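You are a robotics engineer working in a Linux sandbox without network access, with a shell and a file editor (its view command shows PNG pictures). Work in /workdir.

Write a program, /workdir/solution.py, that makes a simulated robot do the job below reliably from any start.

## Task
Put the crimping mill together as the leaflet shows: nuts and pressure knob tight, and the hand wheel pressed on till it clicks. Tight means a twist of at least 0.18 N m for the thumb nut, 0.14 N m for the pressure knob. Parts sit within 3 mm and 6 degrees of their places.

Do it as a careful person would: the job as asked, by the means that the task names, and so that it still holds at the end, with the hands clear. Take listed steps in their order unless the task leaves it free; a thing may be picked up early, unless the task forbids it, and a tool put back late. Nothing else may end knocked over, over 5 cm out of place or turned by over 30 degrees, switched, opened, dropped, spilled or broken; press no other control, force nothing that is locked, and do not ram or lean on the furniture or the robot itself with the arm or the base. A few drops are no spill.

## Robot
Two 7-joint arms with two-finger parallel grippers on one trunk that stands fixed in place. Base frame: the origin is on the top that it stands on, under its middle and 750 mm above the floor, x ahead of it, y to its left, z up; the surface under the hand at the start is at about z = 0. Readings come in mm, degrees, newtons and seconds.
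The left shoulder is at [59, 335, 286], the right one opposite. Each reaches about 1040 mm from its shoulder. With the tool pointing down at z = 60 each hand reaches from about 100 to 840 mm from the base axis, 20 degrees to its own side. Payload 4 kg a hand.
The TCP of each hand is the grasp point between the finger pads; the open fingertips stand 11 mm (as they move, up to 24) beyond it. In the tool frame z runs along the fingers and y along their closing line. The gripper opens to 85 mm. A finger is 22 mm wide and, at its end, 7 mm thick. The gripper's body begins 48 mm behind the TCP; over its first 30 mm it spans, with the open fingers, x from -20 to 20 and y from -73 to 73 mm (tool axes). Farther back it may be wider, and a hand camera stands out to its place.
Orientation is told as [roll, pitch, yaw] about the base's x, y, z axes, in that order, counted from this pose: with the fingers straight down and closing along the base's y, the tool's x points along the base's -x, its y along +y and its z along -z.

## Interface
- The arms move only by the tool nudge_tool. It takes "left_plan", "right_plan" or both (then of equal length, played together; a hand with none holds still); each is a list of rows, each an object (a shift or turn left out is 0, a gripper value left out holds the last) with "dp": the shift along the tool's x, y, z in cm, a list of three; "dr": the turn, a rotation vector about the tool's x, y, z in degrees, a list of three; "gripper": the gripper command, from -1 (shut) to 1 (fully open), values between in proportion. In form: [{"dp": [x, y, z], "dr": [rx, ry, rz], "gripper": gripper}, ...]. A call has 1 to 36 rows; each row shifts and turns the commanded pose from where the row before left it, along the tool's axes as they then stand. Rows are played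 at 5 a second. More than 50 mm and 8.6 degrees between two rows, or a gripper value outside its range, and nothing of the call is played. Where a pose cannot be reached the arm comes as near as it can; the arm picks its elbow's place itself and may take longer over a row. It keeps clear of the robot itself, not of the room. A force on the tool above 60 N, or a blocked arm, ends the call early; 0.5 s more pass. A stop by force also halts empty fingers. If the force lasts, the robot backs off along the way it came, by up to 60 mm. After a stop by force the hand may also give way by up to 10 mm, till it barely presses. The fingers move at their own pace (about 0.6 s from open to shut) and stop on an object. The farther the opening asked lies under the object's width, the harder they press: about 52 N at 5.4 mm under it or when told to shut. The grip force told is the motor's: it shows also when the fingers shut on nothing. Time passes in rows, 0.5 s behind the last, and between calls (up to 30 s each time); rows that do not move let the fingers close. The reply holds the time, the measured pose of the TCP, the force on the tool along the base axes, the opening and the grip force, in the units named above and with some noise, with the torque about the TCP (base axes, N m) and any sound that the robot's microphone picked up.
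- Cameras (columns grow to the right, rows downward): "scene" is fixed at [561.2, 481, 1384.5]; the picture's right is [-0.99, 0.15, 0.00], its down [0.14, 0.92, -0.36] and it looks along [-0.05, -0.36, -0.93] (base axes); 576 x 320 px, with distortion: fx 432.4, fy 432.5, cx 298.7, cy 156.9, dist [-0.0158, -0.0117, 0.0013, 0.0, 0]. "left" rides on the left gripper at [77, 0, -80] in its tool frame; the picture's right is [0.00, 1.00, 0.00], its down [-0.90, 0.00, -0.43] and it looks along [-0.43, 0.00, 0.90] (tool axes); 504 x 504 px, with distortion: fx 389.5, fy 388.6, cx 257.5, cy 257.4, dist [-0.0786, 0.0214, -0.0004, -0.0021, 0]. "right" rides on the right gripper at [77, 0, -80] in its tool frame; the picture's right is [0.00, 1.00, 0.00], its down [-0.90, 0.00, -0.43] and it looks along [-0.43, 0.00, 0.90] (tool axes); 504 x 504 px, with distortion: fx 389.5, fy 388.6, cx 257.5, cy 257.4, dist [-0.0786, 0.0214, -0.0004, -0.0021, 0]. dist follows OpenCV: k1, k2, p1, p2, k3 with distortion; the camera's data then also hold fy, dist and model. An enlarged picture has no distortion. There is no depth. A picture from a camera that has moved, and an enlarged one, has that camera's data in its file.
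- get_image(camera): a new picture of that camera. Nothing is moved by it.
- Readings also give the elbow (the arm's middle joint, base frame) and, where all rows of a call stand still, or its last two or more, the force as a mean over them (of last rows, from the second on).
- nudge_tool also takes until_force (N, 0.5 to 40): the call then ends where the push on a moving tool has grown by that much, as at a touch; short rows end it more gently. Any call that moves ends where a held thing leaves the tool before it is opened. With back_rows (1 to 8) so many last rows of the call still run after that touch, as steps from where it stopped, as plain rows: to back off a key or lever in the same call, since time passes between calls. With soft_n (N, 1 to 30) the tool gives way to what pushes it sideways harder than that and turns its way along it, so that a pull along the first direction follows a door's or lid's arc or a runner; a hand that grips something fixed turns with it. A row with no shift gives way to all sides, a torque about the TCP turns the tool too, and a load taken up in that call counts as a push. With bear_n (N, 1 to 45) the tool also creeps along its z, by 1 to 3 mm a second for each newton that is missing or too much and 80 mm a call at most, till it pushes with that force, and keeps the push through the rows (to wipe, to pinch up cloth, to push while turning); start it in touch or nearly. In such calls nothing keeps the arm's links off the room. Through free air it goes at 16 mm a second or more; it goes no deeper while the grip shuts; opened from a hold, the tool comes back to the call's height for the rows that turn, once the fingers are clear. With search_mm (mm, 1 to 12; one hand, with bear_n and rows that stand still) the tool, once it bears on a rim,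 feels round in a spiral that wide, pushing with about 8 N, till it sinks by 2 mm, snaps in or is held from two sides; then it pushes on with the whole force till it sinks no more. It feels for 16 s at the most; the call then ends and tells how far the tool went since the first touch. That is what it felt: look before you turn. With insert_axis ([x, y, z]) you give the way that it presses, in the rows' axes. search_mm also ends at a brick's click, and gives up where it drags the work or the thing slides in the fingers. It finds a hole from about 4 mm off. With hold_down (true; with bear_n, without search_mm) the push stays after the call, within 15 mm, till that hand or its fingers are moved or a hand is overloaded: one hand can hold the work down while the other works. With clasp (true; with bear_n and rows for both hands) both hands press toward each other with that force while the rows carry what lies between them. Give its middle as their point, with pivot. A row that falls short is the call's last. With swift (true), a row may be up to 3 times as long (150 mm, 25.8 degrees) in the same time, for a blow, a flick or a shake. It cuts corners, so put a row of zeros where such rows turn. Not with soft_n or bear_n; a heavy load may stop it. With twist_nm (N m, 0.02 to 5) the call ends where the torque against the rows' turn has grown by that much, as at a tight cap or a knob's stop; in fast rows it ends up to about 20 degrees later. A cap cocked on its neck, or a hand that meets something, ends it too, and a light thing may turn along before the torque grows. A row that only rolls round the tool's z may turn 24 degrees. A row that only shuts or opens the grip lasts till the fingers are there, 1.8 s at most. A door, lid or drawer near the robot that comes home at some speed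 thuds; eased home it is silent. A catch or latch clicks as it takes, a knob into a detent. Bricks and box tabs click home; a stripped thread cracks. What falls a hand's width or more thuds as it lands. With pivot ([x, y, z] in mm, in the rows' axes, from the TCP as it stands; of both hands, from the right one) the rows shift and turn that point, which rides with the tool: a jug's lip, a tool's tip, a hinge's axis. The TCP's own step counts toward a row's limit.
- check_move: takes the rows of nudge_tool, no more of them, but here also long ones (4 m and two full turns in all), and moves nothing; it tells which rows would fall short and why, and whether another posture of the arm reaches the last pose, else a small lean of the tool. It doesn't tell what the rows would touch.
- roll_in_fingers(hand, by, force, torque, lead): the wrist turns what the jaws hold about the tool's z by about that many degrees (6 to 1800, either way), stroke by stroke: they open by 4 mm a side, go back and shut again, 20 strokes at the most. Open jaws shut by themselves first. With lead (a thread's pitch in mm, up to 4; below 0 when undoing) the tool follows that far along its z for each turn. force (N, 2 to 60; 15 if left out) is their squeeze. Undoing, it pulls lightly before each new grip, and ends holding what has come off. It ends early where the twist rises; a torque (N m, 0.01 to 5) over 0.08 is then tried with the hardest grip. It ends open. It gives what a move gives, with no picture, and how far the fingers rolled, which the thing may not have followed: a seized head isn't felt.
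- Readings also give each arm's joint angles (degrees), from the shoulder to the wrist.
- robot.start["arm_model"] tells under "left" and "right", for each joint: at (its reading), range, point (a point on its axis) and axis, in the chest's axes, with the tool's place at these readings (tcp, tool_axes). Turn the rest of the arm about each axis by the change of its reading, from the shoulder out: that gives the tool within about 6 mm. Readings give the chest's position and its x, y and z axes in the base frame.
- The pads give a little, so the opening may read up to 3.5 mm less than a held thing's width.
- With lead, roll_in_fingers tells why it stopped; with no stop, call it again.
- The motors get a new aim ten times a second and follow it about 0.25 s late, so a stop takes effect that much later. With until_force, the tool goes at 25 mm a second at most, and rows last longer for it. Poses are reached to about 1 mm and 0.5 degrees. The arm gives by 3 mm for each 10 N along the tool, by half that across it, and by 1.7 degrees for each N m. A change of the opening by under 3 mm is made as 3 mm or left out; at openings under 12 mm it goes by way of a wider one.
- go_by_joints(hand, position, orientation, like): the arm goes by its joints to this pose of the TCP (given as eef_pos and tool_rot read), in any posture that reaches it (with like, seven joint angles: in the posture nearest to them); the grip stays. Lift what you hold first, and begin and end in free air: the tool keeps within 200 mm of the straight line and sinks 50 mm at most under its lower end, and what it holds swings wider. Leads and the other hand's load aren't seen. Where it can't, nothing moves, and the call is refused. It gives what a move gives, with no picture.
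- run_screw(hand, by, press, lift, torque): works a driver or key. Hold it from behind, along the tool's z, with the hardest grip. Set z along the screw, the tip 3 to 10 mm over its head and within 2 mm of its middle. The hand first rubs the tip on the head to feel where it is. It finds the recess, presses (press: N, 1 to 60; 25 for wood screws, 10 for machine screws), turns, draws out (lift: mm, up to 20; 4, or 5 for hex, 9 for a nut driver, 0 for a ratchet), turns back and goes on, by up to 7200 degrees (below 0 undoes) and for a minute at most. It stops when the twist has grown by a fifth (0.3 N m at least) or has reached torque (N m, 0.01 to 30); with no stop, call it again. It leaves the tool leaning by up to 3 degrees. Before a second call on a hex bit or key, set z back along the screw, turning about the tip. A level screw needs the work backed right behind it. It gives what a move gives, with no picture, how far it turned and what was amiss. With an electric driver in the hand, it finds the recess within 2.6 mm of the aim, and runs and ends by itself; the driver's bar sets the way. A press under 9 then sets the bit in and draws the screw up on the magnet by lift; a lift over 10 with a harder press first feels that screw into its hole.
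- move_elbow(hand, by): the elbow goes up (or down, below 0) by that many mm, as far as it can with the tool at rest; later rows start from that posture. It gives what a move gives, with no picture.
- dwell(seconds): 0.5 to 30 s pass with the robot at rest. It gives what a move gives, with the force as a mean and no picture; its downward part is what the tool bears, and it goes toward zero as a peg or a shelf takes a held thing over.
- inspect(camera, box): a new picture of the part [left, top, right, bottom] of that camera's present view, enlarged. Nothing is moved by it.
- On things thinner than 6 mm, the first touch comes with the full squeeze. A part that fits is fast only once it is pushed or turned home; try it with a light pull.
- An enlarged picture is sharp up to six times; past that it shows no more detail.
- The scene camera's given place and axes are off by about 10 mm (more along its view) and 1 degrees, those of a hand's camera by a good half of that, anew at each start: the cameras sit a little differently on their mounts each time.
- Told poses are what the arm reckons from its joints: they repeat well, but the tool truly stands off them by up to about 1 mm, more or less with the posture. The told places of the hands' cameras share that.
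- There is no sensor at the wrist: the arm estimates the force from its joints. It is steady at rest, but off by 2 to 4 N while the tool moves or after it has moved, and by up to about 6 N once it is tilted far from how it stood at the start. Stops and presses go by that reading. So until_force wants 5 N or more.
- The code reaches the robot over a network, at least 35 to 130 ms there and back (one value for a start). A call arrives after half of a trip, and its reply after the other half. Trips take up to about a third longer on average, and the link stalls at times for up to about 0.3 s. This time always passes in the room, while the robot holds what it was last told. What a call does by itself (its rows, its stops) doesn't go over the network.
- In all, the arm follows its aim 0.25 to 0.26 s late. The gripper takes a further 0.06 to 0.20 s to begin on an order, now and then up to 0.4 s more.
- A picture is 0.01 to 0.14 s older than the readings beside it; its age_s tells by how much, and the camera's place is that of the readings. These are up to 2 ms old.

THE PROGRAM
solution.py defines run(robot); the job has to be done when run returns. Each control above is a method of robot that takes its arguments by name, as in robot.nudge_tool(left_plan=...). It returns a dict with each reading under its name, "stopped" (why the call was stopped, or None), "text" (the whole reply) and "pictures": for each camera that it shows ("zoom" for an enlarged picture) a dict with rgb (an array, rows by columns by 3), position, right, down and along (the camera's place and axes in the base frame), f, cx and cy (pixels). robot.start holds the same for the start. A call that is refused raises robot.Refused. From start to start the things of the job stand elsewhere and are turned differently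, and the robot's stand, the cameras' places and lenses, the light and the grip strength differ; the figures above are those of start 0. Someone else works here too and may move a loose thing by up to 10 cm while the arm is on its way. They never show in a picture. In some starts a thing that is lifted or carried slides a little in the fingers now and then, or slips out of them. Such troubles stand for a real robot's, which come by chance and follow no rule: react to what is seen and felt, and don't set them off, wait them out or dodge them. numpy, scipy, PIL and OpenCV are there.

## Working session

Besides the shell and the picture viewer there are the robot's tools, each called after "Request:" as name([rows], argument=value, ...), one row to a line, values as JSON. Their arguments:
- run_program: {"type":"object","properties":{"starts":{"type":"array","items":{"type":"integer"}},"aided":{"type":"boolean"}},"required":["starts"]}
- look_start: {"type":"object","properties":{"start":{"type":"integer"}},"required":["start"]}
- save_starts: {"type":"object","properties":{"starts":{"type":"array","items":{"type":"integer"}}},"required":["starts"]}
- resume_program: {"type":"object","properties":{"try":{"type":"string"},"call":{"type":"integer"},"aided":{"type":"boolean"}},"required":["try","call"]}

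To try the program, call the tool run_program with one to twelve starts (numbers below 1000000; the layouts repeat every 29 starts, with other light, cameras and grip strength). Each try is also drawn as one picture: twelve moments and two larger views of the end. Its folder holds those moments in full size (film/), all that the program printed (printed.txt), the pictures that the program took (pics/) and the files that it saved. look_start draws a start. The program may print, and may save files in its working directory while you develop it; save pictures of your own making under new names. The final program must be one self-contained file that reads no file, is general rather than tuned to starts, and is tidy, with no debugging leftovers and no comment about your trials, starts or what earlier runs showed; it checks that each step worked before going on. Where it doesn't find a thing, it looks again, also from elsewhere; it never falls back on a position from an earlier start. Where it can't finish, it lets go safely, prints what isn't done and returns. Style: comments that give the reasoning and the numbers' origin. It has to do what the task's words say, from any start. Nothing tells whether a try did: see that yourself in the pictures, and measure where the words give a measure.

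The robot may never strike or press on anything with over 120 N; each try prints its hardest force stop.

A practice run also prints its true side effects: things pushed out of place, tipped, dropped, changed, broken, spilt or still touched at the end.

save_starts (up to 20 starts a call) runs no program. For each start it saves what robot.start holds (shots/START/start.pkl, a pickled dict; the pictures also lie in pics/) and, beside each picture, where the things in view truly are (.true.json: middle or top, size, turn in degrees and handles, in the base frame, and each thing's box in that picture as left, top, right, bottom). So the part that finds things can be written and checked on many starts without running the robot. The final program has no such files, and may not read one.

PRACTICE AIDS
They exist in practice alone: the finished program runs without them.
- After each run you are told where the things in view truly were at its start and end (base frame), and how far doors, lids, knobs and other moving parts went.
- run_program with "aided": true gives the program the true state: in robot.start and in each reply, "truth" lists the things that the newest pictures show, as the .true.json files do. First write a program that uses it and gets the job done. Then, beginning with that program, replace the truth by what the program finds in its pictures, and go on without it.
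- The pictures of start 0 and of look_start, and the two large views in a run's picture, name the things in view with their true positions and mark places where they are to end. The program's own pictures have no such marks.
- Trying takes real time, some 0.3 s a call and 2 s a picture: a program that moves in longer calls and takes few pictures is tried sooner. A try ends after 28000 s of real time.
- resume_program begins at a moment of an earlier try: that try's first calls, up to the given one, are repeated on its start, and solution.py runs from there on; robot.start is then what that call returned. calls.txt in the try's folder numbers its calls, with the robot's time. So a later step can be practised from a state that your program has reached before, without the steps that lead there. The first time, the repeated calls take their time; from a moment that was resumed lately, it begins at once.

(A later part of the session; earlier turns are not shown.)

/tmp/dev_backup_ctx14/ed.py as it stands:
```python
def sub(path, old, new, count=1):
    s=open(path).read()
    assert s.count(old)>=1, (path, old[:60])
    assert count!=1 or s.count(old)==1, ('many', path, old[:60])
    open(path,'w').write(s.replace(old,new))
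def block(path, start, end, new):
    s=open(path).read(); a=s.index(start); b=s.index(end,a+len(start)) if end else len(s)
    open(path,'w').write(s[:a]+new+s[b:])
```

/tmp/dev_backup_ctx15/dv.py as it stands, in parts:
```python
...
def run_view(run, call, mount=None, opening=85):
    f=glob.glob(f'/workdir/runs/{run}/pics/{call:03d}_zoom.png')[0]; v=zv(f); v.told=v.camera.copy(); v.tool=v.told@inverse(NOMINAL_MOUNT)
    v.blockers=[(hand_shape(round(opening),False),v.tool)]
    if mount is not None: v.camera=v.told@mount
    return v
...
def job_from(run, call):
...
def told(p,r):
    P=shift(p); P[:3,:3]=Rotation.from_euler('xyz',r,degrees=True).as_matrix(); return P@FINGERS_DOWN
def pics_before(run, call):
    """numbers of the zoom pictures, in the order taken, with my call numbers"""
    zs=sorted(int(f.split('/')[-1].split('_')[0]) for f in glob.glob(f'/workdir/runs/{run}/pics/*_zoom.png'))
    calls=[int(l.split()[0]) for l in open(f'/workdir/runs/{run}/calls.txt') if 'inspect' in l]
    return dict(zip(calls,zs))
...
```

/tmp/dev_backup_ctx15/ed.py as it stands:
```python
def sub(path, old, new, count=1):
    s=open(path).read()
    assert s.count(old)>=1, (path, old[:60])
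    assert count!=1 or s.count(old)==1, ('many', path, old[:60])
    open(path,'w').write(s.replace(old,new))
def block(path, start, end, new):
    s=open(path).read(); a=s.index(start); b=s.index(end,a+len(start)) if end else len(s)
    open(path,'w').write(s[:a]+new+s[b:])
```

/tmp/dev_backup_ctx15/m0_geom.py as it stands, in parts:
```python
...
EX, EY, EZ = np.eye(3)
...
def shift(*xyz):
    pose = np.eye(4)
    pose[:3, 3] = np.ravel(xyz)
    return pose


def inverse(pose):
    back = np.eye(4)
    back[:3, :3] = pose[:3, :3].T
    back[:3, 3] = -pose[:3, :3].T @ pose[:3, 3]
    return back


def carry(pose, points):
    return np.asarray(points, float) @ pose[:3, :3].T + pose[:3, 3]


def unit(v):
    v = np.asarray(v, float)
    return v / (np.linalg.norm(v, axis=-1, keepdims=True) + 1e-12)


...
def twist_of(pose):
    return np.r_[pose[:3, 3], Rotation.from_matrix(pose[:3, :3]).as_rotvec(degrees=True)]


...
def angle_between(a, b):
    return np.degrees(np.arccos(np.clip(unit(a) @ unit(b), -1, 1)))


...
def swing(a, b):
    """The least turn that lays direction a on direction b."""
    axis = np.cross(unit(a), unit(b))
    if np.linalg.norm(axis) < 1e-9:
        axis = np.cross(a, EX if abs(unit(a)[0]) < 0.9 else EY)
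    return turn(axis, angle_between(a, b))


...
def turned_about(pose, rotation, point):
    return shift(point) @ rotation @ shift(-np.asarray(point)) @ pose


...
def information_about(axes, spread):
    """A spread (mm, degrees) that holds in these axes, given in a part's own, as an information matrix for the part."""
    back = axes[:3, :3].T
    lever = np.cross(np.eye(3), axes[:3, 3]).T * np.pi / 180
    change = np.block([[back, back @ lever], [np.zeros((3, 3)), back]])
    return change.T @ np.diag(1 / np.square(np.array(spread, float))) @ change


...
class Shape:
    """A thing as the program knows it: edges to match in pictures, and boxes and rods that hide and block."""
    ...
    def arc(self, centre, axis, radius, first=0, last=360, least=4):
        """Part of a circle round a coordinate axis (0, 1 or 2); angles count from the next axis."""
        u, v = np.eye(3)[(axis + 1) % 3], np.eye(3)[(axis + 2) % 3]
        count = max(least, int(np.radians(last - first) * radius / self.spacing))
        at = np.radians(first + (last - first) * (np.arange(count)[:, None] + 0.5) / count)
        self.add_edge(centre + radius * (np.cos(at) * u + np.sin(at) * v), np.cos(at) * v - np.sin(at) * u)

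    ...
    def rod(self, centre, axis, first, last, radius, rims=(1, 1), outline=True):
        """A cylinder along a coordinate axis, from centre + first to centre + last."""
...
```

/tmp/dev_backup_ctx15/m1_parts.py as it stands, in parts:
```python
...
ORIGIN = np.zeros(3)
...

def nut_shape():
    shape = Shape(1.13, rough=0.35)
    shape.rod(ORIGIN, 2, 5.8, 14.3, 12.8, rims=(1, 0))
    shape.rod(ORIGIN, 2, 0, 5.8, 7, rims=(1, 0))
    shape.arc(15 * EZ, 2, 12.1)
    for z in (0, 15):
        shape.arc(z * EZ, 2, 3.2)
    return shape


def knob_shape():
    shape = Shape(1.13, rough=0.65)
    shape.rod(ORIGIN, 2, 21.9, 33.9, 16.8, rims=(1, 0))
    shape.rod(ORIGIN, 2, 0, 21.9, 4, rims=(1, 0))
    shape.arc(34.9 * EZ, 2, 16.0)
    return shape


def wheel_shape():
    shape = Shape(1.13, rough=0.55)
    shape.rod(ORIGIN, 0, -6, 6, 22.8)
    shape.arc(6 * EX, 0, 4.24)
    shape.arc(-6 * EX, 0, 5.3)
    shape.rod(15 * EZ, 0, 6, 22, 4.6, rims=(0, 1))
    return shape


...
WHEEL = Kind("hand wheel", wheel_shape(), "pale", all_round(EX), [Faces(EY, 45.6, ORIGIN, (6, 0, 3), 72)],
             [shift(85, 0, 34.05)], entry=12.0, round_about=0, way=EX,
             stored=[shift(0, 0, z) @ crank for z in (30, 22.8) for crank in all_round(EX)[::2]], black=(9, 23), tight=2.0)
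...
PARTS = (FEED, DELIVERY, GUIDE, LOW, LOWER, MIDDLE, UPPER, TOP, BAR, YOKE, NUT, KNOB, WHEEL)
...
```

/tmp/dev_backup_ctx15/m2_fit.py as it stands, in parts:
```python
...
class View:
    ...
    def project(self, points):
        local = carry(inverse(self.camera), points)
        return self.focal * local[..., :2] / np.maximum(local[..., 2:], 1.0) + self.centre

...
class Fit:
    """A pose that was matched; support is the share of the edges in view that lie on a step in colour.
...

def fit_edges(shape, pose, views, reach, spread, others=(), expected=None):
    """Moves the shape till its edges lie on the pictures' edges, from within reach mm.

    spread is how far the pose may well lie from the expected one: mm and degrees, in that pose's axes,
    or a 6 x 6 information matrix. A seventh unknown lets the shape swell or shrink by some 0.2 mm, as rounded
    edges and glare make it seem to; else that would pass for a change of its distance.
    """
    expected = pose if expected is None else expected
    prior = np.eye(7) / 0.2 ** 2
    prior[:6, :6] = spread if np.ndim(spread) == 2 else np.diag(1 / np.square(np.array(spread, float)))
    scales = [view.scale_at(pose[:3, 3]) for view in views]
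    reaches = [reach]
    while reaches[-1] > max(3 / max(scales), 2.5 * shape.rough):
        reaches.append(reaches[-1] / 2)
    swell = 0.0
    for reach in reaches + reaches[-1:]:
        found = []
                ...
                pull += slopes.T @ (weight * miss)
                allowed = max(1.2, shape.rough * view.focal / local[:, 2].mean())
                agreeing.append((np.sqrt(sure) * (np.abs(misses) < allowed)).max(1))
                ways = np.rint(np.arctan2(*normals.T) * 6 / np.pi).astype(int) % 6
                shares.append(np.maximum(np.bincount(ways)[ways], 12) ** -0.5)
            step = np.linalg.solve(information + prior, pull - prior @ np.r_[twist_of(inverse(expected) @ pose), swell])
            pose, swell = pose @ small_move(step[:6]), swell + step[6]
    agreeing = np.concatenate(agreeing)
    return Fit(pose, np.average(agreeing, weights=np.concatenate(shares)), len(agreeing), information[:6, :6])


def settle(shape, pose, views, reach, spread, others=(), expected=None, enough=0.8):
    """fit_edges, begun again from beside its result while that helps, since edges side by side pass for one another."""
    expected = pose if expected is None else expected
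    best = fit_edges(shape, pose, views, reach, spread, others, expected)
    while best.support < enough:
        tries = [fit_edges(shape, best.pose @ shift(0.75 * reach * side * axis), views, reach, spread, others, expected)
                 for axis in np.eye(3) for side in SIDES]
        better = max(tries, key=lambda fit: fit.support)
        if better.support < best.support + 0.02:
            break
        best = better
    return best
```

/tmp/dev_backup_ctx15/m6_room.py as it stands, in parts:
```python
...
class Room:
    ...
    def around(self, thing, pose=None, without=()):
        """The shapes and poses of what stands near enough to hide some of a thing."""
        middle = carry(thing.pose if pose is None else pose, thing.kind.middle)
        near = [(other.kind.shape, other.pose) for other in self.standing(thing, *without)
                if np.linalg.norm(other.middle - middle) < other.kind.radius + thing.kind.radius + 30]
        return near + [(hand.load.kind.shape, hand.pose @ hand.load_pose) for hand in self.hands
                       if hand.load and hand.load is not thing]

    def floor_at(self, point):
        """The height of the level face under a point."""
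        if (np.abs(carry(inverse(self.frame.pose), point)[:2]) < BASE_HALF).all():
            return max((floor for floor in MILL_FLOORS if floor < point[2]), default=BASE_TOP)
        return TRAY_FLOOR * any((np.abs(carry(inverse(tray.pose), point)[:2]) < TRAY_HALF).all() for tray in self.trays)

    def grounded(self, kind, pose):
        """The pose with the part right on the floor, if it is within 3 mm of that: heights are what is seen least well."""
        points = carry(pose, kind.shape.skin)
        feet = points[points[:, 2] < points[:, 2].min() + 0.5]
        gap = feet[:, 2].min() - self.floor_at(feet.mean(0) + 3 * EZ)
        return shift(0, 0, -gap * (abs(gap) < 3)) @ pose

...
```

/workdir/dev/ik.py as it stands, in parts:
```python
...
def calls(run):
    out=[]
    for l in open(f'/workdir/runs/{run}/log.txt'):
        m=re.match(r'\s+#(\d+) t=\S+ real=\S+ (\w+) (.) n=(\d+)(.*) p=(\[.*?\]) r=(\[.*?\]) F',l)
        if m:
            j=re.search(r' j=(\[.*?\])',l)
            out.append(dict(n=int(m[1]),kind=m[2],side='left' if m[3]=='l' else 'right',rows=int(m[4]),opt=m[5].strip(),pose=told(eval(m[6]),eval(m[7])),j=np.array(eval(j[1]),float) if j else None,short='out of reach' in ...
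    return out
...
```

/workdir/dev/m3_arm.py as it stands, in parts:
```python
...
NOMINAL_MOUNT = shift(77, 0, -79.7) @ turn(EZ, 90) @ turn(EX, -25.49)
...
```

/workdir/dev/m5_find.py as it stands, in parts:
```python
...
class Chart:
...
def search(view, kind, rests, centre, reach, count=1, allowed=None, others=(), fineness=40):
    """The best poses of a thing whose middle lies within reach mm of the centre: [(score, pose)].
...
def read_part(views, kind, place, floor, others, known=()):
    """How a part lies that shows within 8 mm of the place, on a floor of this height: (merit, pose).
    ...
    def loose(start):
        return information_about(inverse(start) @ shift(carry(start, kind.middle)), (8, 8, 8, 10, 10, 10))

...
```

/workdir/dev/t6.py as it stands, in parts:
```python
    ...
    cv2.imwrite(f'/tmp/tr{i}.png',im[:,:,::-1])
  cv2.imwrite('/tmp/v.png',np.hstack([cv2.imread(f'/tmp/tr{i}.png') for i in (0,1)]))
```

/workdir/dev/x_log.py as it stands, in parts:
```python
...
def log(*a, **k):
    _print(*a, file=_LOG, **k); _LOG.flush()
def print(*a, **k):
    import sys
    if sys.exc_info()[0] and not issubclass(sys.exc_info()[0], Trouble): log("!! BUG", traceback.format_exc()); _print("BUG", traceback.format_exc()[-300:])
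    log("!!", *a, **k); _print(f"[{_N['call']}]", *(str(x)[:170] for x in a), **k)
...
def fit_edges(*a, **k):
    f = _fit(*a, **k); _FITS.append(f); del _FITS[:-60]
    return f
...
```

```bash
cd /workdir/dev; export OMP_NUM_THREADS=1; cat > t18.py <<'EOF'
from dv import *
import dv, re, os
src=open('m2_fit.py').read()
f=src[src.index('def fit_edges'):src.index('def settle')].replace('def fit_edges','def fit_sw').replace('np.eye(7) / 0.2 ** 2','np.eye(7) / SW ** 2').replace('return Fit(pose, np.average','Z[0]=swell; return Fit(pose, np.average')
Z=[0]; SW=2.0
exec(f)
ims=[]
for run in sorted(os.path.basename(d) for d in glob.glob('../runs/03[5-8]_start*')):
    ex=sorted(glob.glob(f'../runs/{run}/s*_examhandwheel.jpg'))
    if not ex or not os.path.isdir(f'../runs/{run}/pics'): continue
    call=int(os.path.basename(ex[0])[1:5])
    states=[int(f.split('_')[-1][:-4]) for f in glob.glob(f'../runs/{run}/state_*.pkl')]
    job=job_from(run,max(s for s in states if s<call))
    pb=pics_before(run,call); cs=[c for c in pb if c<=call][-2:]
    line=[l for l in open(f'../runs/{run}/calls.txt') if l.split()[0]==str(cs[-1])][0]
    hand=job.hands[0 if 'left' in line else 1]
    views=[run_view(run,pb[c],hand.mount) for c in cs]
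    w=job.loose(WHEEL)
    if not w: continue
    sc,pose=read_part(views,WHEEL,w[0].middle,job.floor_at(w[0].middle),job.around(w[0]),[w[0].pose])
    if pose is None: continue
    ft=fit_sw(WHEEL.shape,pose,views,2,(3,3,3,5,5,5),job.around(w[0]))
    ang=angle_between(views[0].camera[:3,3]-pose[:3,3],views[1].camera[:3,3]-pose[:3,3])
    print(run,hand.side,f'merit {sc:.2f} sup {ft.support:.2f} swell {Z[0]:.2f} angle {ang:.0f}',twist_of(inverse(pose)@ft.pose), ft.pose[2,3].round(1))
    for v in views:
        e=carry(inverse(ft.pose),v.camera[:3,3]); c=abs(unit(e)[0])
        if c>0.55 and len(ims)<6:
            g=np.mgrid[-26:26:0.12,-26:26:0.12]; P=np.stack([np.full(g[0].shape,6*np.sign(e[0])),g[1],g[0]],-1)
            im=cv2.remap(v.rgb,v.project(carry(ft.pose,P)).astype(np.float32),None,cv2.INTER_CUBIC)
            for r in (22.8,21.8):
                for a in range(0,360,4): cv2.circle(im,(int((26+r*np.cos(np.radians(a)))/.12),int((26+r*np.sin(np.radians(a)))/.12)),1,(0,255,0),-1)
            ims.append(im)
while len(ims)<6: ims.append(ims[0]*0)
cv2.imwrite('/tmp/v.png',np.vstack([np.hstack(ims[:3]),np.hstack(ims[3:6])])[:,:,::-1])
EOF
python3 t18.py
```

```text
035_start148 right merit 0.68 sup 0.71 swell -0.25 angle 24 [-0.24  0.71  0.06  2.54  0.35  0.12] 28.2
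035_start162 right merit 0.80 sup 0.85 swell -0.14 angle 24 [-0.13 -0.37 -0.01 -0.41 -0.   -0.13] 28.1
035_start170 right merit 0.81 sup 0.85 swell 0.05 angle 21 [ 0.06  0.04 -0.08 -1.33  0.06 -0.09] 35.1
035_start171 right merit 0.86 sup 0.89 swell -0.28 angle 22 [-0.13 -0.28  0.03 -0.03  0.06  0.14] 31.4
035_start172 right merit 0.86 sup 0.87 swell -0.25 angle 30 [ 0.37 -0.44  0.22  3.22  0.72 -0.74] 31.2
035_start173 right merit 0.67 sup 0.86 swell -0.39 angle 20 [ 0.21  0.71  0.16 -0.21  0.41 -0.27] 19.8
035_start194 right merit 0.88 sup 0.89 swell -0.20 angle 25 [ 0.12 -0.19  0.02  4.03  0.23  0.09] 31.1
036_start174 right merit 0.82 sup 0.86 swell -0.23 angle 22 [-0.18 -0.54  0.11 -3.42  0.07 -0.23] 31.3
036_start175 right merit 0.30 sup 0.39 swell 0.25 angle 24 [-0.11  0.24 -0.33  0.86 -0.48  0.2 ] 23.2
036_start176 right merit 0.89 sup 0.90 swell -0.16 angle 26 [ 0.07 -0.2   0.04  4.18  0.09 -0.06] 30.9
036_start178 right merit 0.85 sup 0.90 swell -0.42 angle 24 [ 0.03 -0.13  0.1  -0.78  0.14 -0.31] 31.9
036_start179 right merit 0.21 sup 0.21 swell -0.04 angle 20 [-0.02  0.37 -0.51  1.08  0.46 -0.86] 26.9
036_start180 right merit 0.74 sup 0.79 swell -0.31 angle 25 [ 0.02 -0.19 -0.02  3.61 -0.03 -0.09] 39.0
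036_start181 right merit 0.78 sup 0.82 swell -0.14 angle 26 [-0.21 -0.23 -0.41  0.    0.78 -0.12] 31.4
036_start182 right merit 0.29 sup 0.74 swell -0.22 angle 21 [-0.07 -0.07  0.24 -0.76  0.17  0.05] 28.0
037_start183 right merit 0.26 sup 0.36 swell -0.59 angle 20 [ 0.19  0.36 -0.2   0.87  0.38 -0.37] 21.0
037_start188 right merit 0.28 sup 0.32 swell -0.06 angle 21 [ 0.32 -0.01 -0.15 -0.93 -0.23 -1.59] 19.6
037_start189 right merit 0.45 sup 0.46 swell 0.32 angle 19 [-0.    0.68  0.06 -3.14 -0.13  0.03] 28.8
037_start190 right merit 0.88 sup 0.88 swell -0.07 angle 27 [-0.02 -0.12  0.05  0.   -0.05  0.08] 31.1
037_start193 right merit 0.80 sup 0.85 swell -0.03 angle 22 [-0.03 -0.35 -0.17 -1.17  0.01 -0.15] 30.7
037_start195 right merit 0.89 sup 0.88 swell -0.39 angle 27 [ 0.04 -0.22  0.07  2.66 -0.01 -0.41] 31.5
037_start196 right merit 0.09 sup 0.23 swell 0.33 angle 22 [ 0.03  0.14 -0.18  0.02 -0.51  0.14] 30.6
038_start205 right merit 0.85 sup 0.88 swell -0.27 angle 27 [ 0.36 -0.46  0.31  2.99  0.94 -0.66] 30.9
038_start210 right merit 0.79 sup 0.83 swell -0.35 angle 26 [-0.34 -0.16 -0.22 -0.13 -0.1   0.42] 28.6
038_start211 right merit 0.64 sup 0.95 swell -0.34 angle 18 [ 0.13  0.24  0.22 -0.1   0.14 -0.38] 8.4
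038_start213 right merit 0.27 sup 0.29 swell -0.46 angle 22 [-0.41 -0.29  0.23 -0.6   1.34  0.26] 27.6
038_start217 right merit 0.57 sup 0.86 swell 0.12 angle 21 [-1.18 -2.67 -2.02 -0.41  2.26 -0.02] 34.9
038_start219 right merit 0.88 sup 0.90 swell -0.26 angle 28 [ 0.07 -0.15  0.05 -0.69 -0.01 -0.12] 31.1
038_start220 right merit 0.89 sup 0.92 swell -0.33 angle 22 [-0.46 -0.11 -0.53 -0.01 -0.31 -0.13] 31.3
038_start222 right merit 0.81 sup 0.85 swell -0.06 angle 21 [ 0.    0.15 -0.17  2.97  0.01  0.04] 30.5
```

```bash
cd /workdir/dev; export OMP_NUM_THREADS=1; python3 - <<'EOF'
s=open('t18.py').read()
s=s.replace("""    line=[l for l in open(f'../runs/{run}/calls.txt') if l.split()[0]==str(cs[-1])][0]
    hand=job.hands[0 if 'left' in line else 1]
""","""    line=[l for l in open(f'../runs/{run}/log.txt') if l.startswith('      #') and int(l.split()[0][1:])<call][-1]
    hand=job.hands[0 if line.split()[4]=='l' else 1]
""")
open('t18.py','w').write(s)
EOF
python3 t18.py | cut -c1-130
```

```text
035_start148 left merit 0.66 sup 0.66 swell -0.27 angle 24 [ 0.14 -0.76  0.13  0.   -0.21  0.42] 31.8
035_start162 left merit 0.87 sup 0.88 swell -0.29 angle 24 [-0.25 -0.33  0.06 -1.22  0.04  0.21] 31.1
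035_start170 left merit 0.90 sup 0.90 swell 0.16 angle 21 [ 0.04  0.06  0.1  -4.14 -0.    0.01] 30.8
035_start171 right merit 0.86 sup 0.89 swell -0.28 angle 22 [-0.13 -0.28  0.03 -0.03  0.06  0.14] 31.4
035_start172 right merit 0.86 sup 0.87 swell -0.25 angle 30 [ 0.37 -0.44  0.22  3.22  0.72 -0.74] 31.2
035_start173 left merit 0.85 sup 0.86 swell 0.13 angle 20 [ 0.06 -0.02  0.01 -1.06  0.05 -0.14] 30.5
035_start194 right merit 0.88 sup 0.89 swell -0.20 angle 25 [ 0.12 -0.19  0.02  4.03  0.23  0.09] 31.1
036_start174 right merit 0.82 sup 0.86 swell -0.23 angle 22 [-0.18 -0.54  0.11 -3.42  0.07 -0.23] 31.3
036_start175 left merit 0.80 sup 0.85 swell -0.45 angle 24 [ 0.11 -0.22  0.06 -1.04  0.13 -0.41] 31.7
036_start176 right merit 0.89 sup 0.90 swell -0.16 angle 26 [ 0.07 -0.2   0.04  4.18  0.09 -0.06] 30.9
036_start178 right merit 0.85 sup 0.90 swell -0.42 angle 24 [ 0.03 -0.13  0.1  -0.78  0.14 -0.31] 31.9
036_start179 left merit 0.88 sup 0.89 swell -0.28 angle 23 [-0.03 -0.35  0.05 -2.64  0.07  0.05] 31.3
036_start180 left merit 0.79 sup 0.80 swell -0.38 angle 25 [ 0.08 -0.36 -0.    3.59  0.05 -0.16] 31.6
036_start181 left merit 0.84 sup 0.83 swell -0.13 angle 26 [-0.18 -0.13 -0.25 -0.02  0.11 -0.36] 31.2
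036_start182 left merit 0.89 sup 0.89 swell -0.20 angle 21 [-0.02 -0.25  0.02 -1.8  -0.09  0.03] 30.9
037_start183 left merit 0.91 sup 0.85 swell -0.67 angle 23 [-0.26 -0.67  0.18 -0.49  0.04 -0.  ] 31.7
037_start188 left merit 0.88 sup 0.88 swell -0.32 angle 21 [-0.01 -0.69 -0.07 -2.6   0.1  -0.35] 32.0
037_start189 left merit 0.88 sup 0.90 swell -0.19 angle 22 [-0.05 -0.34 -0.05 -1.5  -0.06  0.05] 31.6
037_start190 right merit 0.88 sup 0.88 swell -0.07 angle 27 [-0.02 -0.12  0.05  0.   -0.05  0.08] 31.1
037_start193 right merit 0.80 sup 0.85 swell -0.03 angle 22 [-0.03 -0.35 -0.17 -1.17  0.01 -0.15] 30.7
037_start195 right merit 0.89 sup 0.88 swell -0.39 angle 27 [ 0.04 -0.22  0.07  2.66 -0.01 -0.41] 31.5
037_start196 right merit 0.09 sup 0.23 swell 0.33 angle 22 [ 0.03  0.14 -0.18  0.02 -0.51  0.14] 30.6
038_start205 right merit 0.85 sup 0.88 swell -0.27 angle 27 [ 0.36 -0.46  0.31  2.99  0.94 -0.66] 30.9
038_start210 left merit 0.85 sup 0.85 swell 0.03 angle 26 [-0.09 -0.16  0.03 -0.99  0.05  0.07] 31.1
038_start211 left merit 0.86 sup 0.89 swell -0.04 angle 18 [ 0.01 -0.12  0.03 -1.   -0.04 -0.09] 31.6
038_start213 left merit 0.90 sup 0.90 swell -0.11 angle 21 [-0.01 -0.18  0.03 -3.08 -0.01  0.02] 31.1
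038_start217 left merit 0.93 sup 0.93 swell 0.12 angle 22 [-0.    0.03  0.   -3.97 -0.03  0.09] 29.9
038_start219 right merit 0.88 sup 0.90 swell -0.26 angle 28 [ 0.07 -0.15  0.05 -0.69 -0.01 -0.12] 31.1
038_start220 right merit 0.89 sup 0.92 swell -0.33 angle 22 [-0.46 -0.11 -0.53 -0.01 -0.31 -0.13] 31.3
038_start222 right merit 0.81 sup 0.85 swell -0.06 angle 21 [ 0.    0.15 -0.17  2.97  0.01  0.04] 30.5
```

View /tmp/v.png

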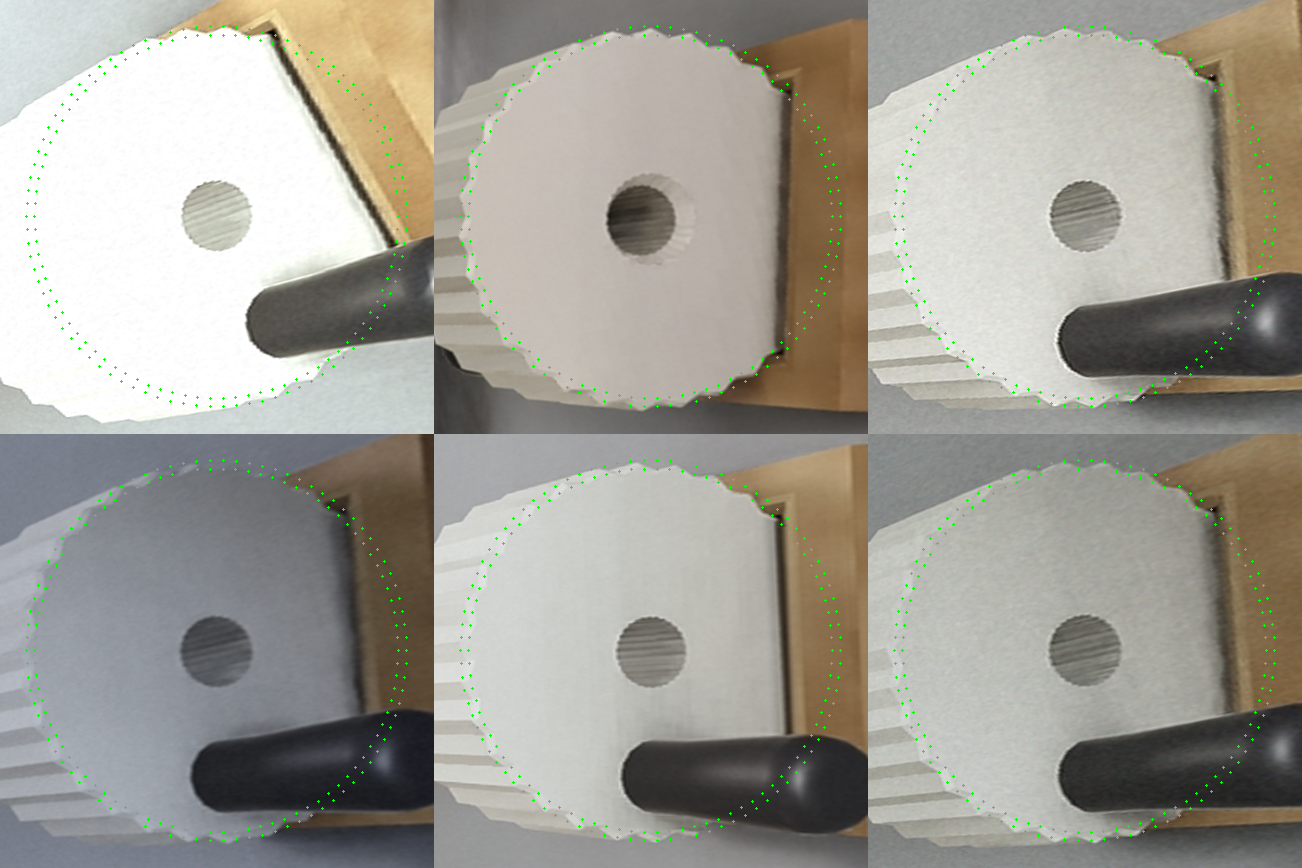

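```bash
cd /workdir/dev; export OMP_NUM_THREADS=1; sed -n 1,40p m3_arm.py | grep -n "offset\|def pose" ; grep -n "def pose" -A8 m3_arm.py; cat > t19.py <<'EOF'
from dv import *
import dv, re, os
def wheel(r, rough=0.55):
    shape = Shape(1.13, rough=rough)
    shape.rod(ORIGIN, 0, -6, 6, 22.8, rims=(0,0))
    for x in (-6,6): shape.arc(x*EX,0,r)
    shape.arc(6 * EX, 0, 4.24)
    shape.arc(-6 * EX, 0, 5.3)
    shape.rod(15 * EZ, 0, 6, 22, 4.6, rims=(0, 1))
    return shape
def wheel2(r, rough=0.55):
    shape = Shape(1.13, rough=rough)
    shape.rod(ORIGIN, 0, -6, 6, r)
    shape.arc(6 * EX, 0, 4.24)
    shape.arc(-6 * EX, 0, 5.3)
    shape.rod(15 * EZ, 0, 6, 22, 4.6, rims=(0, 1))
    return shape
shapes=[wheel2(22.8),wheel2(22.5),wheel2(22.3),wheel2(22.1)]
los=unit(np.array([-77,0,95.]))
for run in sorted(os.path.basename(d) for d in glob.glob('../runs/03[5-8]_start*')):
    ex=sorted(glob.glob(f'../runs/{run}/s*_examhandwheel.jpg'))
    if not ex or not os.path.isdir(f'../runs/{run}/pics'): continue
    for e in ex:
        call=int(os.path.basename(e)[1:5])
        states=[int(f.split('_')[-1][:-4]) for f in glob.glob(f'../runs/{run}/state_*.pkl')]
        job=job_from(run,max(s for s in states if s<call))
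        pb=pics_before(run,call); cs=[c for c in pb if c<=call][-2:]
        L=[l for l in open(f'../runs/{run}/log.txt') if l.startswith('      #')]
        line=[l for l in L if int(l.split()[0][1:])<call][-1]
        hand=job.hands[0 if line.split()[4]=='l' else 1]
        views=[run_view(run,pb[c],hand.mount) for c in cs]
        w=job.loose(WHEEL)
        if not w: continue
        sc,pose=read_part(views,WHEEL,w[0].middle,job.floor_at(w[0].middle),job.around(w[0]),[w[0].pose])
        if pose is None or sc<.6: continue
        shut=[l for l in L if int(l.split()[0][1:])>call and float(re.search(r' g=(\S+)',l)[1])>20]
        loads=[int(os.path.basename(f)[1:5]) for f in sorted(glob.glob(f'../runs/{run}/s*_load.jpg'))]
        loads=[c for c in loads if c>call]
        if not shut or not loads: continue
        p,r=(eval(re.search(k+r'=(\[.*?\])',shut[0])[1]) for k in (' p',' r'))
        tool=told(np.array(p)+hand.offset,r); held=inverse(tool)@pose
        ax=held[:3,0]; held=turned_about(held,swing(ax,unit(ax*[1,0,1])),held[:3,3]); held[1,3]=0
        vs=[run_view(run,pb[c],hand.mount,43) for c in (loads[0]-1,loads[0])]
        tool=vs[0].tool; pads=inverse(held); pads[:3,3]=0
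        firm = information_about(pads, (0.4, 0.3, 0.6, 0.5, 1.0, 0.5)); free = information_about(pads, (4.0, 0.3, 5.0, 0.5, 10.0, 0.5))
        out=''
        for sh in shapes:
            a=fit_edges(sh,tool@held,vs,3,firm,[],tool@held)
            b=max((fit_edges(sh,shift(0,0,-d)@tool@held,vs,3,free,[],tool@held) for d in (0,3,6)),key=lambda f:f.support)
            d=(inverse(tool)@b.pose)[:3,3]-held[:3,3]; dw=tool[:3,:3]@d
            out+=f' | {a.support:.2f} {b.support:.2f} los {d@los:5.1f} x {d@np.cross(EY,los):5.1f}'
        print(run[:3],run[9:],out, 'down', (-tool[2,:3]@los).round(2), (-tool[2,:3]@np.cross(EY,los)).round(2),flush=True)
EOF
python3 t19.py
```

```text
86:    def pose(self):
87-        pose = shift(self.reading("eef_pos") + self.offset)
88-        pose[:3, :3] = Rotation.from_euler("xyz", self.reading("tool_rot"), degrees=True).as_matrix()
89-        return pose @ FINGERS_DOWN
90-
91-    @property
92-    def opening(self):
93-        return float(self.reading("width"))
94-
035 148  | 0.74 0.74 los   1.3 x  -0.4 | 0.74 0.75 los   0.3 x  -0.5 | 0.75 0.75 los  -0.4 x  -0.5 | 0.76 0.76 los  -1.2 x  -0.5 down 0.57 0.78
035 162  | 0.86 0.87 los   2.5 x   0.9 | 0.87 0.88 los   0.9 x   0.8 | 0.87 0.87 los   0.1 x   0.7 | 0.87 0.88 los  -0.7 x   0.7 down 0.35 0.93
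035 170  | 0.82 0.88 los   2.7 x  -0.5 | 0.83 0.87 los   2.4 x  -0.4 | 0.82 0.87 los   1.7 x  -0.4 | 0.80 0.82 los   0.1 x  -0.5 down 0.88 0.39
035 171  | 0.85 0.87 los   2.9 x  -0.2 | 0.84 0.85 los   1.1 x  -0.2 | 0.83 0.84 los   0.3 x  -0.2 | 0.82 0.83 los  -1.0 x  -0.3 down 0.57 0.78
035 172  | 0.87 0.95 los   2.5 x  -0.4 | 0.90 0.93 los   1.5 x  -0.3 | 0.89 0.92 los   0.7 x  -0.4 | 0.89 0.88 los  -0.1 x  -0.3 down 0.57 0.65
035 173  | 0.82 0.86 los   2.6 x   0.5 | 0.81 0.85 los   1.5 x   0.4 | 0.80 0.82 los   0.6 x   0.3 | 0.80 0.80 los  -0.3 x   0.3 down 0.88 0.39
035 194  | 0.90 0.89 los   1.8 x  -0.2 | 0.89 0.88 los   0.6 x  -0.2 | 0.89 0.89 los  -0.0 x  -0.2 | 0.89 0.89 los  -1.0 x  -0.3 down 0.57 0.78
036 174  | 0.89 0.89 los   1.7 x  -0.3 | 0.88 0.88 los   0.7 x  -0.3 | 0.88 0.88 los   0.0 x  -0.3 | 0.86 0.86 los  -0.9 x  -0.4 down 0.77 0.63
036 175  | 0.90 0.89 los   2.1 x   0.1 | 0.91 0.92 los   0.9 x   0.1 | 0.90 0.91 los   0.3 x   0.1 | 0.88 0.88 los  -0.1 x   0.1 down 0.57 0.78
036 176  | 0.96 0.96 los   1.9 x  -0.4 | 0.98 0.97 los   0.9 x  -0.4 | 0.94 0.98 los  -0.3 x  -0.4 | 0.93 0.97 los  -0.8 x  -0.4 down 0.57 0.65
036 178  | 0.52 0.89 los   5.4 x   2.6 | 0.50 0.91 los   4.9 x   2.5 | 0.32 0.91 los   4.3 x   2.5 | 0.35 0.88 los   3.9 x   2.4 down 0.57 0.65
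036 179  | 0.90 0.91 los   2.1 x   0.7 | 0.91 0.92 los   1.3 x   0.6 | 0.92 0.93 los   0.7 x   0.5 | 0.89 0.92 los   0.1 x   0.5 down 0.91 0.41
036 180  | 0.91 0.90 los   2.0 x  -0.2 | 0.90 0.89 los   1.6 x  -0.1 | 0.91 0.90 los   0.5 x  -0.2 | 0.91 0.91 los   0.1 x  -0.2 down 0.56 0.66
036 181  | 0.82 0.85 los   1.7 x  -0.3 | 0.81 0.85 los   0.2 x  -0.4 | 0.80 0.86 los  -0.6 x  -0.4 | 0.79 0.83 los  -1.5 x  -0.4 down 0.27 0.96
036 182  | 0.80 0.84 los   2.7 x   0.0 | 0.80 0.80 los   2.1 x  -0.0 | 0.78 0.79 los   1.6 x   0.0 | 0.75 0.78 los   1.3 x  -0.0 down 0.76 0.42
037 183  | 0.93 0.94 los   1.6 x  -0.1 | 0.93 0.93 los   0.7 x  -0.2 | 0.93 0.93 los   0.0 x  -0.2 | 0.94 0.94 los  -0.4 x  -0.2 down 0.77 0.62
037 188  | 0.88 0.92 los   3.9 x   0.1 | 0.88 0.93 los   3.3 x   0.0 | 0.88 0.91 los   2.9 x   0.0 | 0.88 0.90 los   2.3 x  -0.0 down 0.91 0.41
037 189  | 0.85 0.85 los   2.1 x  -0.4 | 0.89 0.88 los   0.7 x  -0.5 | 0.88 0.88 los  -0.2 x  -0.6 | 0.88 0.88 los  -0.7 x  -0.6 down 0.5 0.83
037 190  | 0.86 0.88 los   2.8 x   0.3 | 0.87 0.89 los   2.0 x   0.3 | 0.87 0.88 los   1.2 x   0.3 | 0.87 0.91 los   0.6 x   0.2 down 0.57 0.65
037 193  | 0.72 0.74 los   2.7 x  -0.6 | 0.73 0.75 los   1.3 x  -0.7 | 0.73 0.75 los   0.4 x  -0.8 | 0.75 0.75 los  -0.2 x  -0.9 down 0.35 0.88
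037 193  | 0.81 0.82 los   1.6 x  -0.2 | 0.81 0.81 los   0.4 x  -0.3 | 0.81 0.82 los  -0.3 x  -0.3 | 0.80 0.80 los  -1.0 x  -0.4 down 0.43 0.87
037 195  | 0.60 0.84 los   2.7 x   2.2 | 0.58 0.83 los   1.8 x   2.1 | 0.60 0.84 los   1.1 x   2.0 | 0.63 0.83 los   0.7 x   2.0 down 0.57 0.78
038 205  | 0.83 0.84 los   1.9 x  -0.1 | 0.85 0.84 los   0.7 x  -0.2 | 0.83 0.83 los   0.1 x  -0.3 | 0.81 0.82 los  -0.5 x  -0.3 down 0.57 0.65
038 210  | 0.91 0.95 los   3.3 x   0.1 | 0.94 0.95 los   2.1 x  -0.0 | 0.94 0.94 los   1.6 x  -0.1 | 0.93 0.93 los   0.7 x  -0.2 down 0.43 0.89
038 211  | 0.79 0.87 los   5.3 x  -0.6 | 0.80 0.87 los   4.3 x  -0.7 | 0.81 0.84 los   3.1 x  -0.7 | 0.80 0.84 los   2.4 x  -0.7 down 0.88 0.4
038 211  | 0.22 0.85 los   1.5 x   4.3 | 0.25 0.84 los   0.7 x   4.2 | 0.25 0.85 los   0.1 x   4.1 | 0.25 0.84 los  -0.3 x   4.1 down 0.59 0.81
038 213  | 0.86 0.87 los   2.5 x  -0.6 | 0.86 0.85 los   1.3 x  -0.7 | 0.84 0.85 los   0.8 x  -0.7 | 0.84 0.84 los  -0.2 x  -0.7 down 0.57 0.78
038 217  | 0.82 0.82 los   2.7 x  -0.3 | 0.82 0.83 los   1.3 x  -0.2 | 0.81 0.81 los   0.8 x  -0.2 | 0.79 0.81 los   0.1 x  -0.2 down 0.76 0.42
038 217  | 0.80 0.81 los   1.3 x   0.3 | 0.79 0.79 los   0.6 x   0.3 | 0.77 0.78 los  -0.1 x   0.3 | 0.74 0.75 los  -0.8 x   0.3 down 0.95 0.32
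038 219  | 0.92 0.92 los   0.8 x  -0.4 | 0.93 0.92 los   0.2 x  -0.4 | 0.92 0.93 los  -0.4 x  -0.4 | 0.90 0.91 los  -1.1 x  -0.4 down 0.57 0.65
038 220  | 0.81 0.83 los   2.0 x  -0.4 | 0.82 0.82 los   0.7 x  -0.4 | 0.83 0.83 los  -0.2 x  -0.5 | 0.85 0.85 los  -1.5 x  -0.4 down 0.58 0.8
038 222  | 0.80 0.81 los   1.7 x  -0.1 | 0.81 0.81 los   0.4 x  -0.1 | 0.81 0.81 los  -0.8 x  -0.2 | 0.81 0.81 los  -1.9 x  -0.3 down 0.57 0.78
```

```bash
cd /workdir/dev; export OMP_NUM_THREADS=1; grep -n "class Faces" -A22 m1_parts.py | head -40; grep -n "def grips_on" -A22 m4_plan.py; grep -n "self.faces\|self.rests" m1_parts.py
```

```text
176:class Faces:
177-    """Two opposite faces to grip, width apart along the axis across, and the patch of them that the pads should cover.
178-
179-    enough is the part of the patch (mm^2) that makes a sure grip; fits tells whether the fingers are then out of
180-    the way at the part's seat. The tips reach bite mm past the patch where there is room, since a thin plate would
181-    soon slide out. axes has its origin in the patch's middle and its y across.
182-    """
183-
184-    def __init__(self, across, width, centre, half, enough, fits=True, bite=2.5):
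185-        self.width, self.enough, self.fits, self.bite = width, enough, fits, bite
186-        self.axes = upright(across, EX if across[2] else EZ, centre)
187-        steps = [np.arange(0.25 - h, h, 0.5) if h else np.zeros(1) for h in half]
188-        self.patch = centre + np.stack(np.meshgrid(*steps), -1).reshape(-1, 3)
189-
190-    def turned(self, pose):
191-        other = copy.copy(self)
192-        other.axes, other.patch = pose @ self.axes, carry(pose, self.patch)
193-        return other
194-
195-    def hold(self, grip):
196-        """How sure the grip is (0 to 1) with the tool at this pose in the part's axes."""
197-        x, _, z = carry(inverse(grip), self.patch).T
198-        return min(1.0, 0.25 * np.count_nonzero((np.abs(x) < 11) & (z < finger_tip(self.width) - 0.5)) / self.enough)
102:def grips_on(kind, pose, relief):
103-    """All grips on a part that lies at this pose: (faces, the tool's pose in the part's axes, cost)."""
104-    grips = []
105-    for faces in kind.faces:
106-        if abs((pose @ faces.axes)[2, 1]) > 0.65:
107-            continue
108-        points = finger_sweep(faces.width, APPROACH_SLACK)
109-        for angle, flip in itertools.product(range(0, 360, 5), (0, 180)):
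110-            central = faces.axes @ turn(EY, angle) @ turn(EZ, flip)
111-            tilt = tilt_of(pose @ central)
112-            if tilt > STEEPEST:
113-                continue
114-            reach = carry(inverse(central), faces.patch)[:, 2].max() + faces.bite
115-            deepest = pose @ central @ shift(0, 0, reach - finger_tip(faces.width))
116-            # A finger is wider than a small part, so beside a rim it may have room only higher up or off the middle.
117-            for aside, room in ((0, 0), (0, 4), (-5, 0), (5, 0))[:4 if kind.round_about is None else 2]:
118-                tool = drawn_back(shift(aside * np.cross(rising(deepest), deepest[:3, 1])) @ deepest, relief, points, room=room)
119-                if tool is None or faces.hold(inverse(pose) @ tool) < LEAST_HOLD:
120-                    continue
121-                squeeze = cramped(tool, relief, points)
122-                if has_room(kind, pose, tool, faces.width, APPROACH_SLACK, relief):
123-                    grips.append((faces, inverse(pose) @ tool, 0.03 * tilt + 0.1 * abs(aside) + squeeze))
124-                if not (aside or room or squeeze):
224:        self.faces = list(faces) if round_about is None else [f.turned(t) for f in faces for t in twins[:12]]
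266:        direct = self.tilt(pose) < 110 and any(faces.fits and abs((pose @ faces.axes)[2, 1]) < 0.65 for faces in self.faces)
```

```bash
cd /workdir/dev; export OMP_NUM_THREADS=1; cat > t20.py <<'EOF'
# line-of-sight bias of the free in-hand fit, for each kind
from dv import *
import dv, re, os, collections
res=collections.defaultdict(list)
names={k.name.replace(' ',''):k for k in PARTS}
want=sys.argv[2:] 
for run in sorted(os.path.basename(d) for d in glob.glob(f'../runs/{sys.argv[1]}_start*')):
    if not os.path.isdir(f'../runs/{run}/pics'): continue
    pb=pics_before(run,0); L=[l for l in open(f'../runs/{run}/log.txt') if l.startswith('      #')]
    exams=sorted(glob.glob(f'../runs/{run}/s*_exam*.jpg')); ecalls=[int(os.path.basename(e)[1:5]) for e in exams]+[9999]
    states=[int(f.split('_')[-1][:-4]) for f in glob.glob(f'../runs/{run}/state_*.pkl')]
    loads=[int(os.path.basename(f)[1:5]) for f in sorted(glob.glob(f'../runs/{run}/s*_load.jpg'))]
    for e,call,nxt in zip(exams,ecalls,ecalls[1:]):
        nm=os.path.basename(e)[10:-4]; kind=names[nm]
        if want and nm not in want: continue
        job=job_from(run,max(s for s in states if s<call))
        cs=[c for c in pb if c<=call][-2:]
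        line=[l for l in L if int(l.split()[0][1:])<call][-1]
        hand=job.hands[0 if line.split()[4]=='l' else 1]
        views=[run_view(run,pb[c],hand.mount) for c in cs]
        shut=[l for l in L if call<int(l.split()[0][1:])<nxt and float(re.search(r' g=(\S+)',l)[1])>20]
        ld=[c for c in loads if call<c<nxt]
        if not shut or not ld: continue
        p,r=(eval(re.search(k+r'=(\[.*?\])',shut[0])[1]) for k in (' p',' r')); width=float(re.search(r' w=(\S+)',shut[0])[1])
        w=[t for t in job.loose(kind) if np.linalg.norm(t.middle-p)<60]
        if not w: continue
        w=min(w,key=lambda t:np.linalg.norm(t.middle-p))
        f0=settle(kind.shape,w.pose,views,3,(3,3,3,5,5,5),job.around(w)); pose=f0.pose
        if f0.support<.7: continue
        pose=max(pose,job.grounded(kind,pose),key=lambda q:q[2,3])
        tool=told(np.array(p)+hand.offset,r); held=inverse(tool)@pose
        faces=min(kind.faces,key=lambda f:-abs((held@f.axes)[1,1])*20+abs(f.width-width-1.5)+.05*np.linalg.norm((held@f.axes)[:3,3]))
        axes=held@faces.axes
        if abs(axes[1,1])<.97: continue
        held=turned_about(held,swing(axes[:3,1],np.sign(axes[1,1])*EY),axes[:3,3]); held=shift(0,-axes[1,3],0)@held
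        vs=[run_view(run,pb[c],hand.mount,width) for c in (ld[0]-1,ld[0])]
        tool=vs[0].tool; pads=inverse(held); pads[:3,3]=faces.axes[:3,3]
        free = information_about(pads, (4.0, 0.3, 5.0, 0.5, 10.0, 0.5))
        b=fit_edges(kind.shape,tool@held,vs,3,free,[],tool@held)
        mid=carry(held,kind.middle); los=unit(mid-NOMINAL_MOUNT[:3,3])
        d=carry(inverse(tool)@b.pose,kind.middle)-mid
        if b.support>.7 and abs(d@np.cross(EY,los))<1.0: res[nm].append(d@los)
for k,v in res.items(): print(f'{k:14s} n {len(v):3d} median {np.median(v):5.1f} q {np.percentile(v,[10,25,75,90])}')
EOF
(timeout 550 python3 t20.py '03[56]' > /tmp/a.txt 2>&1 &) ; timeout 550 python3 t20.py '03[78]'; sleep 20; cat /tmp/a.txt
```

```text
feedtable      n  14 median   0.3 q [-0.25  0.1   0.68  0.81]
deliverytable  n  11 median   0.5 q [0.08 0.36 0.94 1.18]
paperguide     n  23 median   0.5 q [-0.56  0.33  0.99  2.36]
lowbearing     n  31 median   0.3 q [-0.36  0.02  0.46  0.71]
middlebearing  n  24 median  -0.0 q [-0.64 -0.38  0.28  0.51]
topbearing     n  22 median   0.3 q [-0.09  0.07  0.67  1.01]
thumbnut       n  26 median   1.1 q [0.58 0.99 1.49 1.88]
pressureknob   n  14 median   2.0 q [0.56 1.   2.33 2.9 ]
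handwheel      n  15 median   2.4 q [1.58 1.69 2.94 4.07]
lowerroller    n  12 median  -0.3 q [-0.69 -0.44  0.06  0.17]
upperroller    n  14 median  -0.5 q [-0.86 -0.66 -0.31 -0.23]
pressurebar    n   9 median  -0.3 q [-1.3  -0.89  0.34  0.49]
yoke           n  12 median   0.3 q [-0.21 -0.06  0.4   0.53]
feedtable      n  13 median   0.5 q [0.14 0.24 0.78 0.83]
deliverytable  n  11 median   0.7 q [0.13 0.43 1.1  1.35]
paperguide     n  19 median   0.6 q [-0.58 -0.1   1.23  1.77]
lowbearing     n  28 median   0.1 q [-0.24 -0.17  0.24  0.5 ]
lowerroller    n  12 median  -0.1 q [-0.77 -0.41  0.09  0.24]
middlebearing  n  27 median  -0.3 q [-0.69 -0.54  0.02  0.26]
upperroller    n  14 median  -0.5 q [-1.12 -0.82 -0.37 -0.12]
topbearing     n  24 median   0.1 q [-0.18 -0.    0.64  0.83]
yoke           n  14 median   0.1 q [-0.42 -0.22  0.2   0.26]
thumbnut       n  25 median   1.0 q [0.28 0.51 1.26 1.81]
pressureknob   n  12 median   1.7 q [0.29 1.04 2.03 2.21]
pressurebar    n  12 median  -0.5 q [-1.68 -0.93  0.28  0.76]
handwheel      n  12 median   2.3 q [1.97 2.08 2.8  2.92]
```

```bash
cd /workdir/dev; export OMP_NUM_THREADS=1; cp -r /workdir/dev /tmp/dev_backup_ctx16; cat > _e.py <<'EOF'
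from ed import *
sub('m1_parts.py','''def nut_shape():
    shape = Shape(1.13, rough=0.35)
    shape.rod(ORIGIN, 2, 5.8, 14.3, 12.8, rims=(1, 0))
    shape.rod(ORIGIN, 2, 0, 5.8, 7, rims=(1, 0))
    shape.arc(15 * EZ, 2, 12.1)
''','''# Nut, knob and wheel have toothed rims. These are drawn halfway up the teeth, since size tells a picture's depth.
def nut_shape():
    shape = Shape(1.13, rough=0.35)
    shape.rod(ORIGIN, 2, 5.8, 14.3, 12.65, rims=(1, 0))
    shape.rod(ORIGIN, 2, 0, 5.8, 7, rims=(1, 0))
    shape.arc(15 * EZ, 2, 11.95)
''')
sub('m1_parts.py','21.9, 33.9, 16.8,','21.9, 33.9, 16.5,')
sub('m1_parts.py','34.9 * EZ, 2, 16.0)','34.9 * EZ, 2, 15.7)')
sub('m1_parts.py','shape.rod(ORIGIN, 0, -6, 6, 22.8)','shape.rod(ORIGIN, 0, -6, 6, 22.3)')
EOF
python3 _e.py; (timeout 550 python3 t20.py '03[56]' thumbnut pressureknob handwheel > /tmp/a.txt 2>&1 &) ; timeout 550 python3 t20.py '03[78]' thumbnut pressureknob handwheel; sleep 10; cat /tmp/a.txt; grep -n "22\.8\|16\.8\|12\.8" m*.py; sed -n 218,270p m1_parts.py
```

```text
thumbnut       n  25 median   0.2 q [-0.41 -0.13  0.39  0.74]
pressureknob   n  13 median   0.7 q [-0.56  0.4   0.86  0.99]
handwheel      n  15 median   1.1 q [0.   0.3  1.42 2.17]
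thumbnut       n  26 median  -0.0 q [-0.62 -0.46  0.38  0.95]
pressureknob   n  13 median   0.5 q [-0.77 -0.4   0.96  1.12]
handwheel      n  12 median   0.8 q [0.63 0.67 1.15 1.58]
m1_parts.py:332:             stored=[shift(0, 0, z) @ crank for z in (30, 22.8) for crank in all_round(EX)[::2]], black=(9, 23), tight=2.0)
    """

    def __init__(self, name, shape, colour, twins, faces=(), seats=(), entry=0.0, drop=0.0, round_about=None, way=EZ,
                 stored=(), black=(0, 0), tight=0.0, thread=None):
        self.name, self.shape, self.colour, self.twins, self.way, self.stored = name, shape, colour, twins, way, list(stored)
        self.seats, self.entry, self.drop, self.round_about = seats, entry, drop, round_about
        self.tight, self.thread = tight, thread
        self.faces = list(faces) if round_about is None else [f.turned(t) for f in faces for t in twins[:12]]
        self.middle, self.radius, self.black = shape.middle, shape.radius, black

    def patches(self, eye):
        """Points that this eye (own axes) should see in each colour, drawn in so that none falls on the background."""
        faces = self.shape.sketch(eye)[2]
        black = (faces[:, 0] > self.black[0]) & (faces[:, 0] < self.black[1])
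        groups = [(self.colour, faces[~black])] + [("black", faces[black])] * int(black.sum() > 1)
        return [(colour, 0.8 * points + 0.2 * points.mean(0)) for colour, points in groups]

    def laid(self, rotation, height=0.0):
        """The pose with this rotation that has the middle over the origin and the lowest point at this height."""
        return shift(*-carry(rotation, self.middle)[:2], height - carry(rotation, self.shape.skin)[:, 2].min()) @ rotation

    def rests(self):
        """The ways that the part can lie on a level top, upright first: on each face of its hull that holds it."""
        planes, weight, rests = ConvexHull(self.shape.skin).equations, self.shape.skin.mean(0), []
        for plane in planes[np.argsort(planes[:, 2])]:
            down, height = plane[:3], -plane @ (*weight, 1)
            # A table stays on end, with its weight 46 mm up; the longer parts don't.
            if height < 50 and (planes @ (*(weight + height * down), 1)).max() < 0.3 and all(
                    angle_between(twin[:3, :3] @ down, -rest[2, :3]) > 14 for rest in rests for twin in self.twins):
                rests.append(self.laid(swing(down, -EZ)))
        return rests

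    def attitudes(self):
        """All ways up that the part can have when it leans on something, about 15 degrees apart."""
        attitudes = []
        for n, z in enumerate(np.linspace(-1, 1, 180)):
            down = turn(EZ, 137.5 * n)[:3, :3] @ (np.sqrt(1 - z * z), 0, z)     # the golden angle spreads them evenly
            if all(angle_between(twin[:3, :3] @ down, -other[2, :3]) > 10 for other in attitudes for twin in self.twins):
                attitudes.append(self.laid(swing(down, -EZ)))
        return attitudes

    def tilt(self, pose):
        """By how many degrees a part at this pose lies off the way up that it has in the mill."""
        return min(angle_between((pose @ twin)[:3, 2], EZ) for twin in self.twins)

    def handicap(self, pose):
        """A cost for the way up that a part lies: by its tilt, and more where no grip could take it straight to its seat."""
        direct = self.tilt(pose) < 110 and any(faces.fits and abs((pose @ faces.axes)[2, 1]) < 0.65 for faces in self.faces)
        return self.tilt(pose) / 10 + 10 * (not direct)

    def period(self, rest):
```

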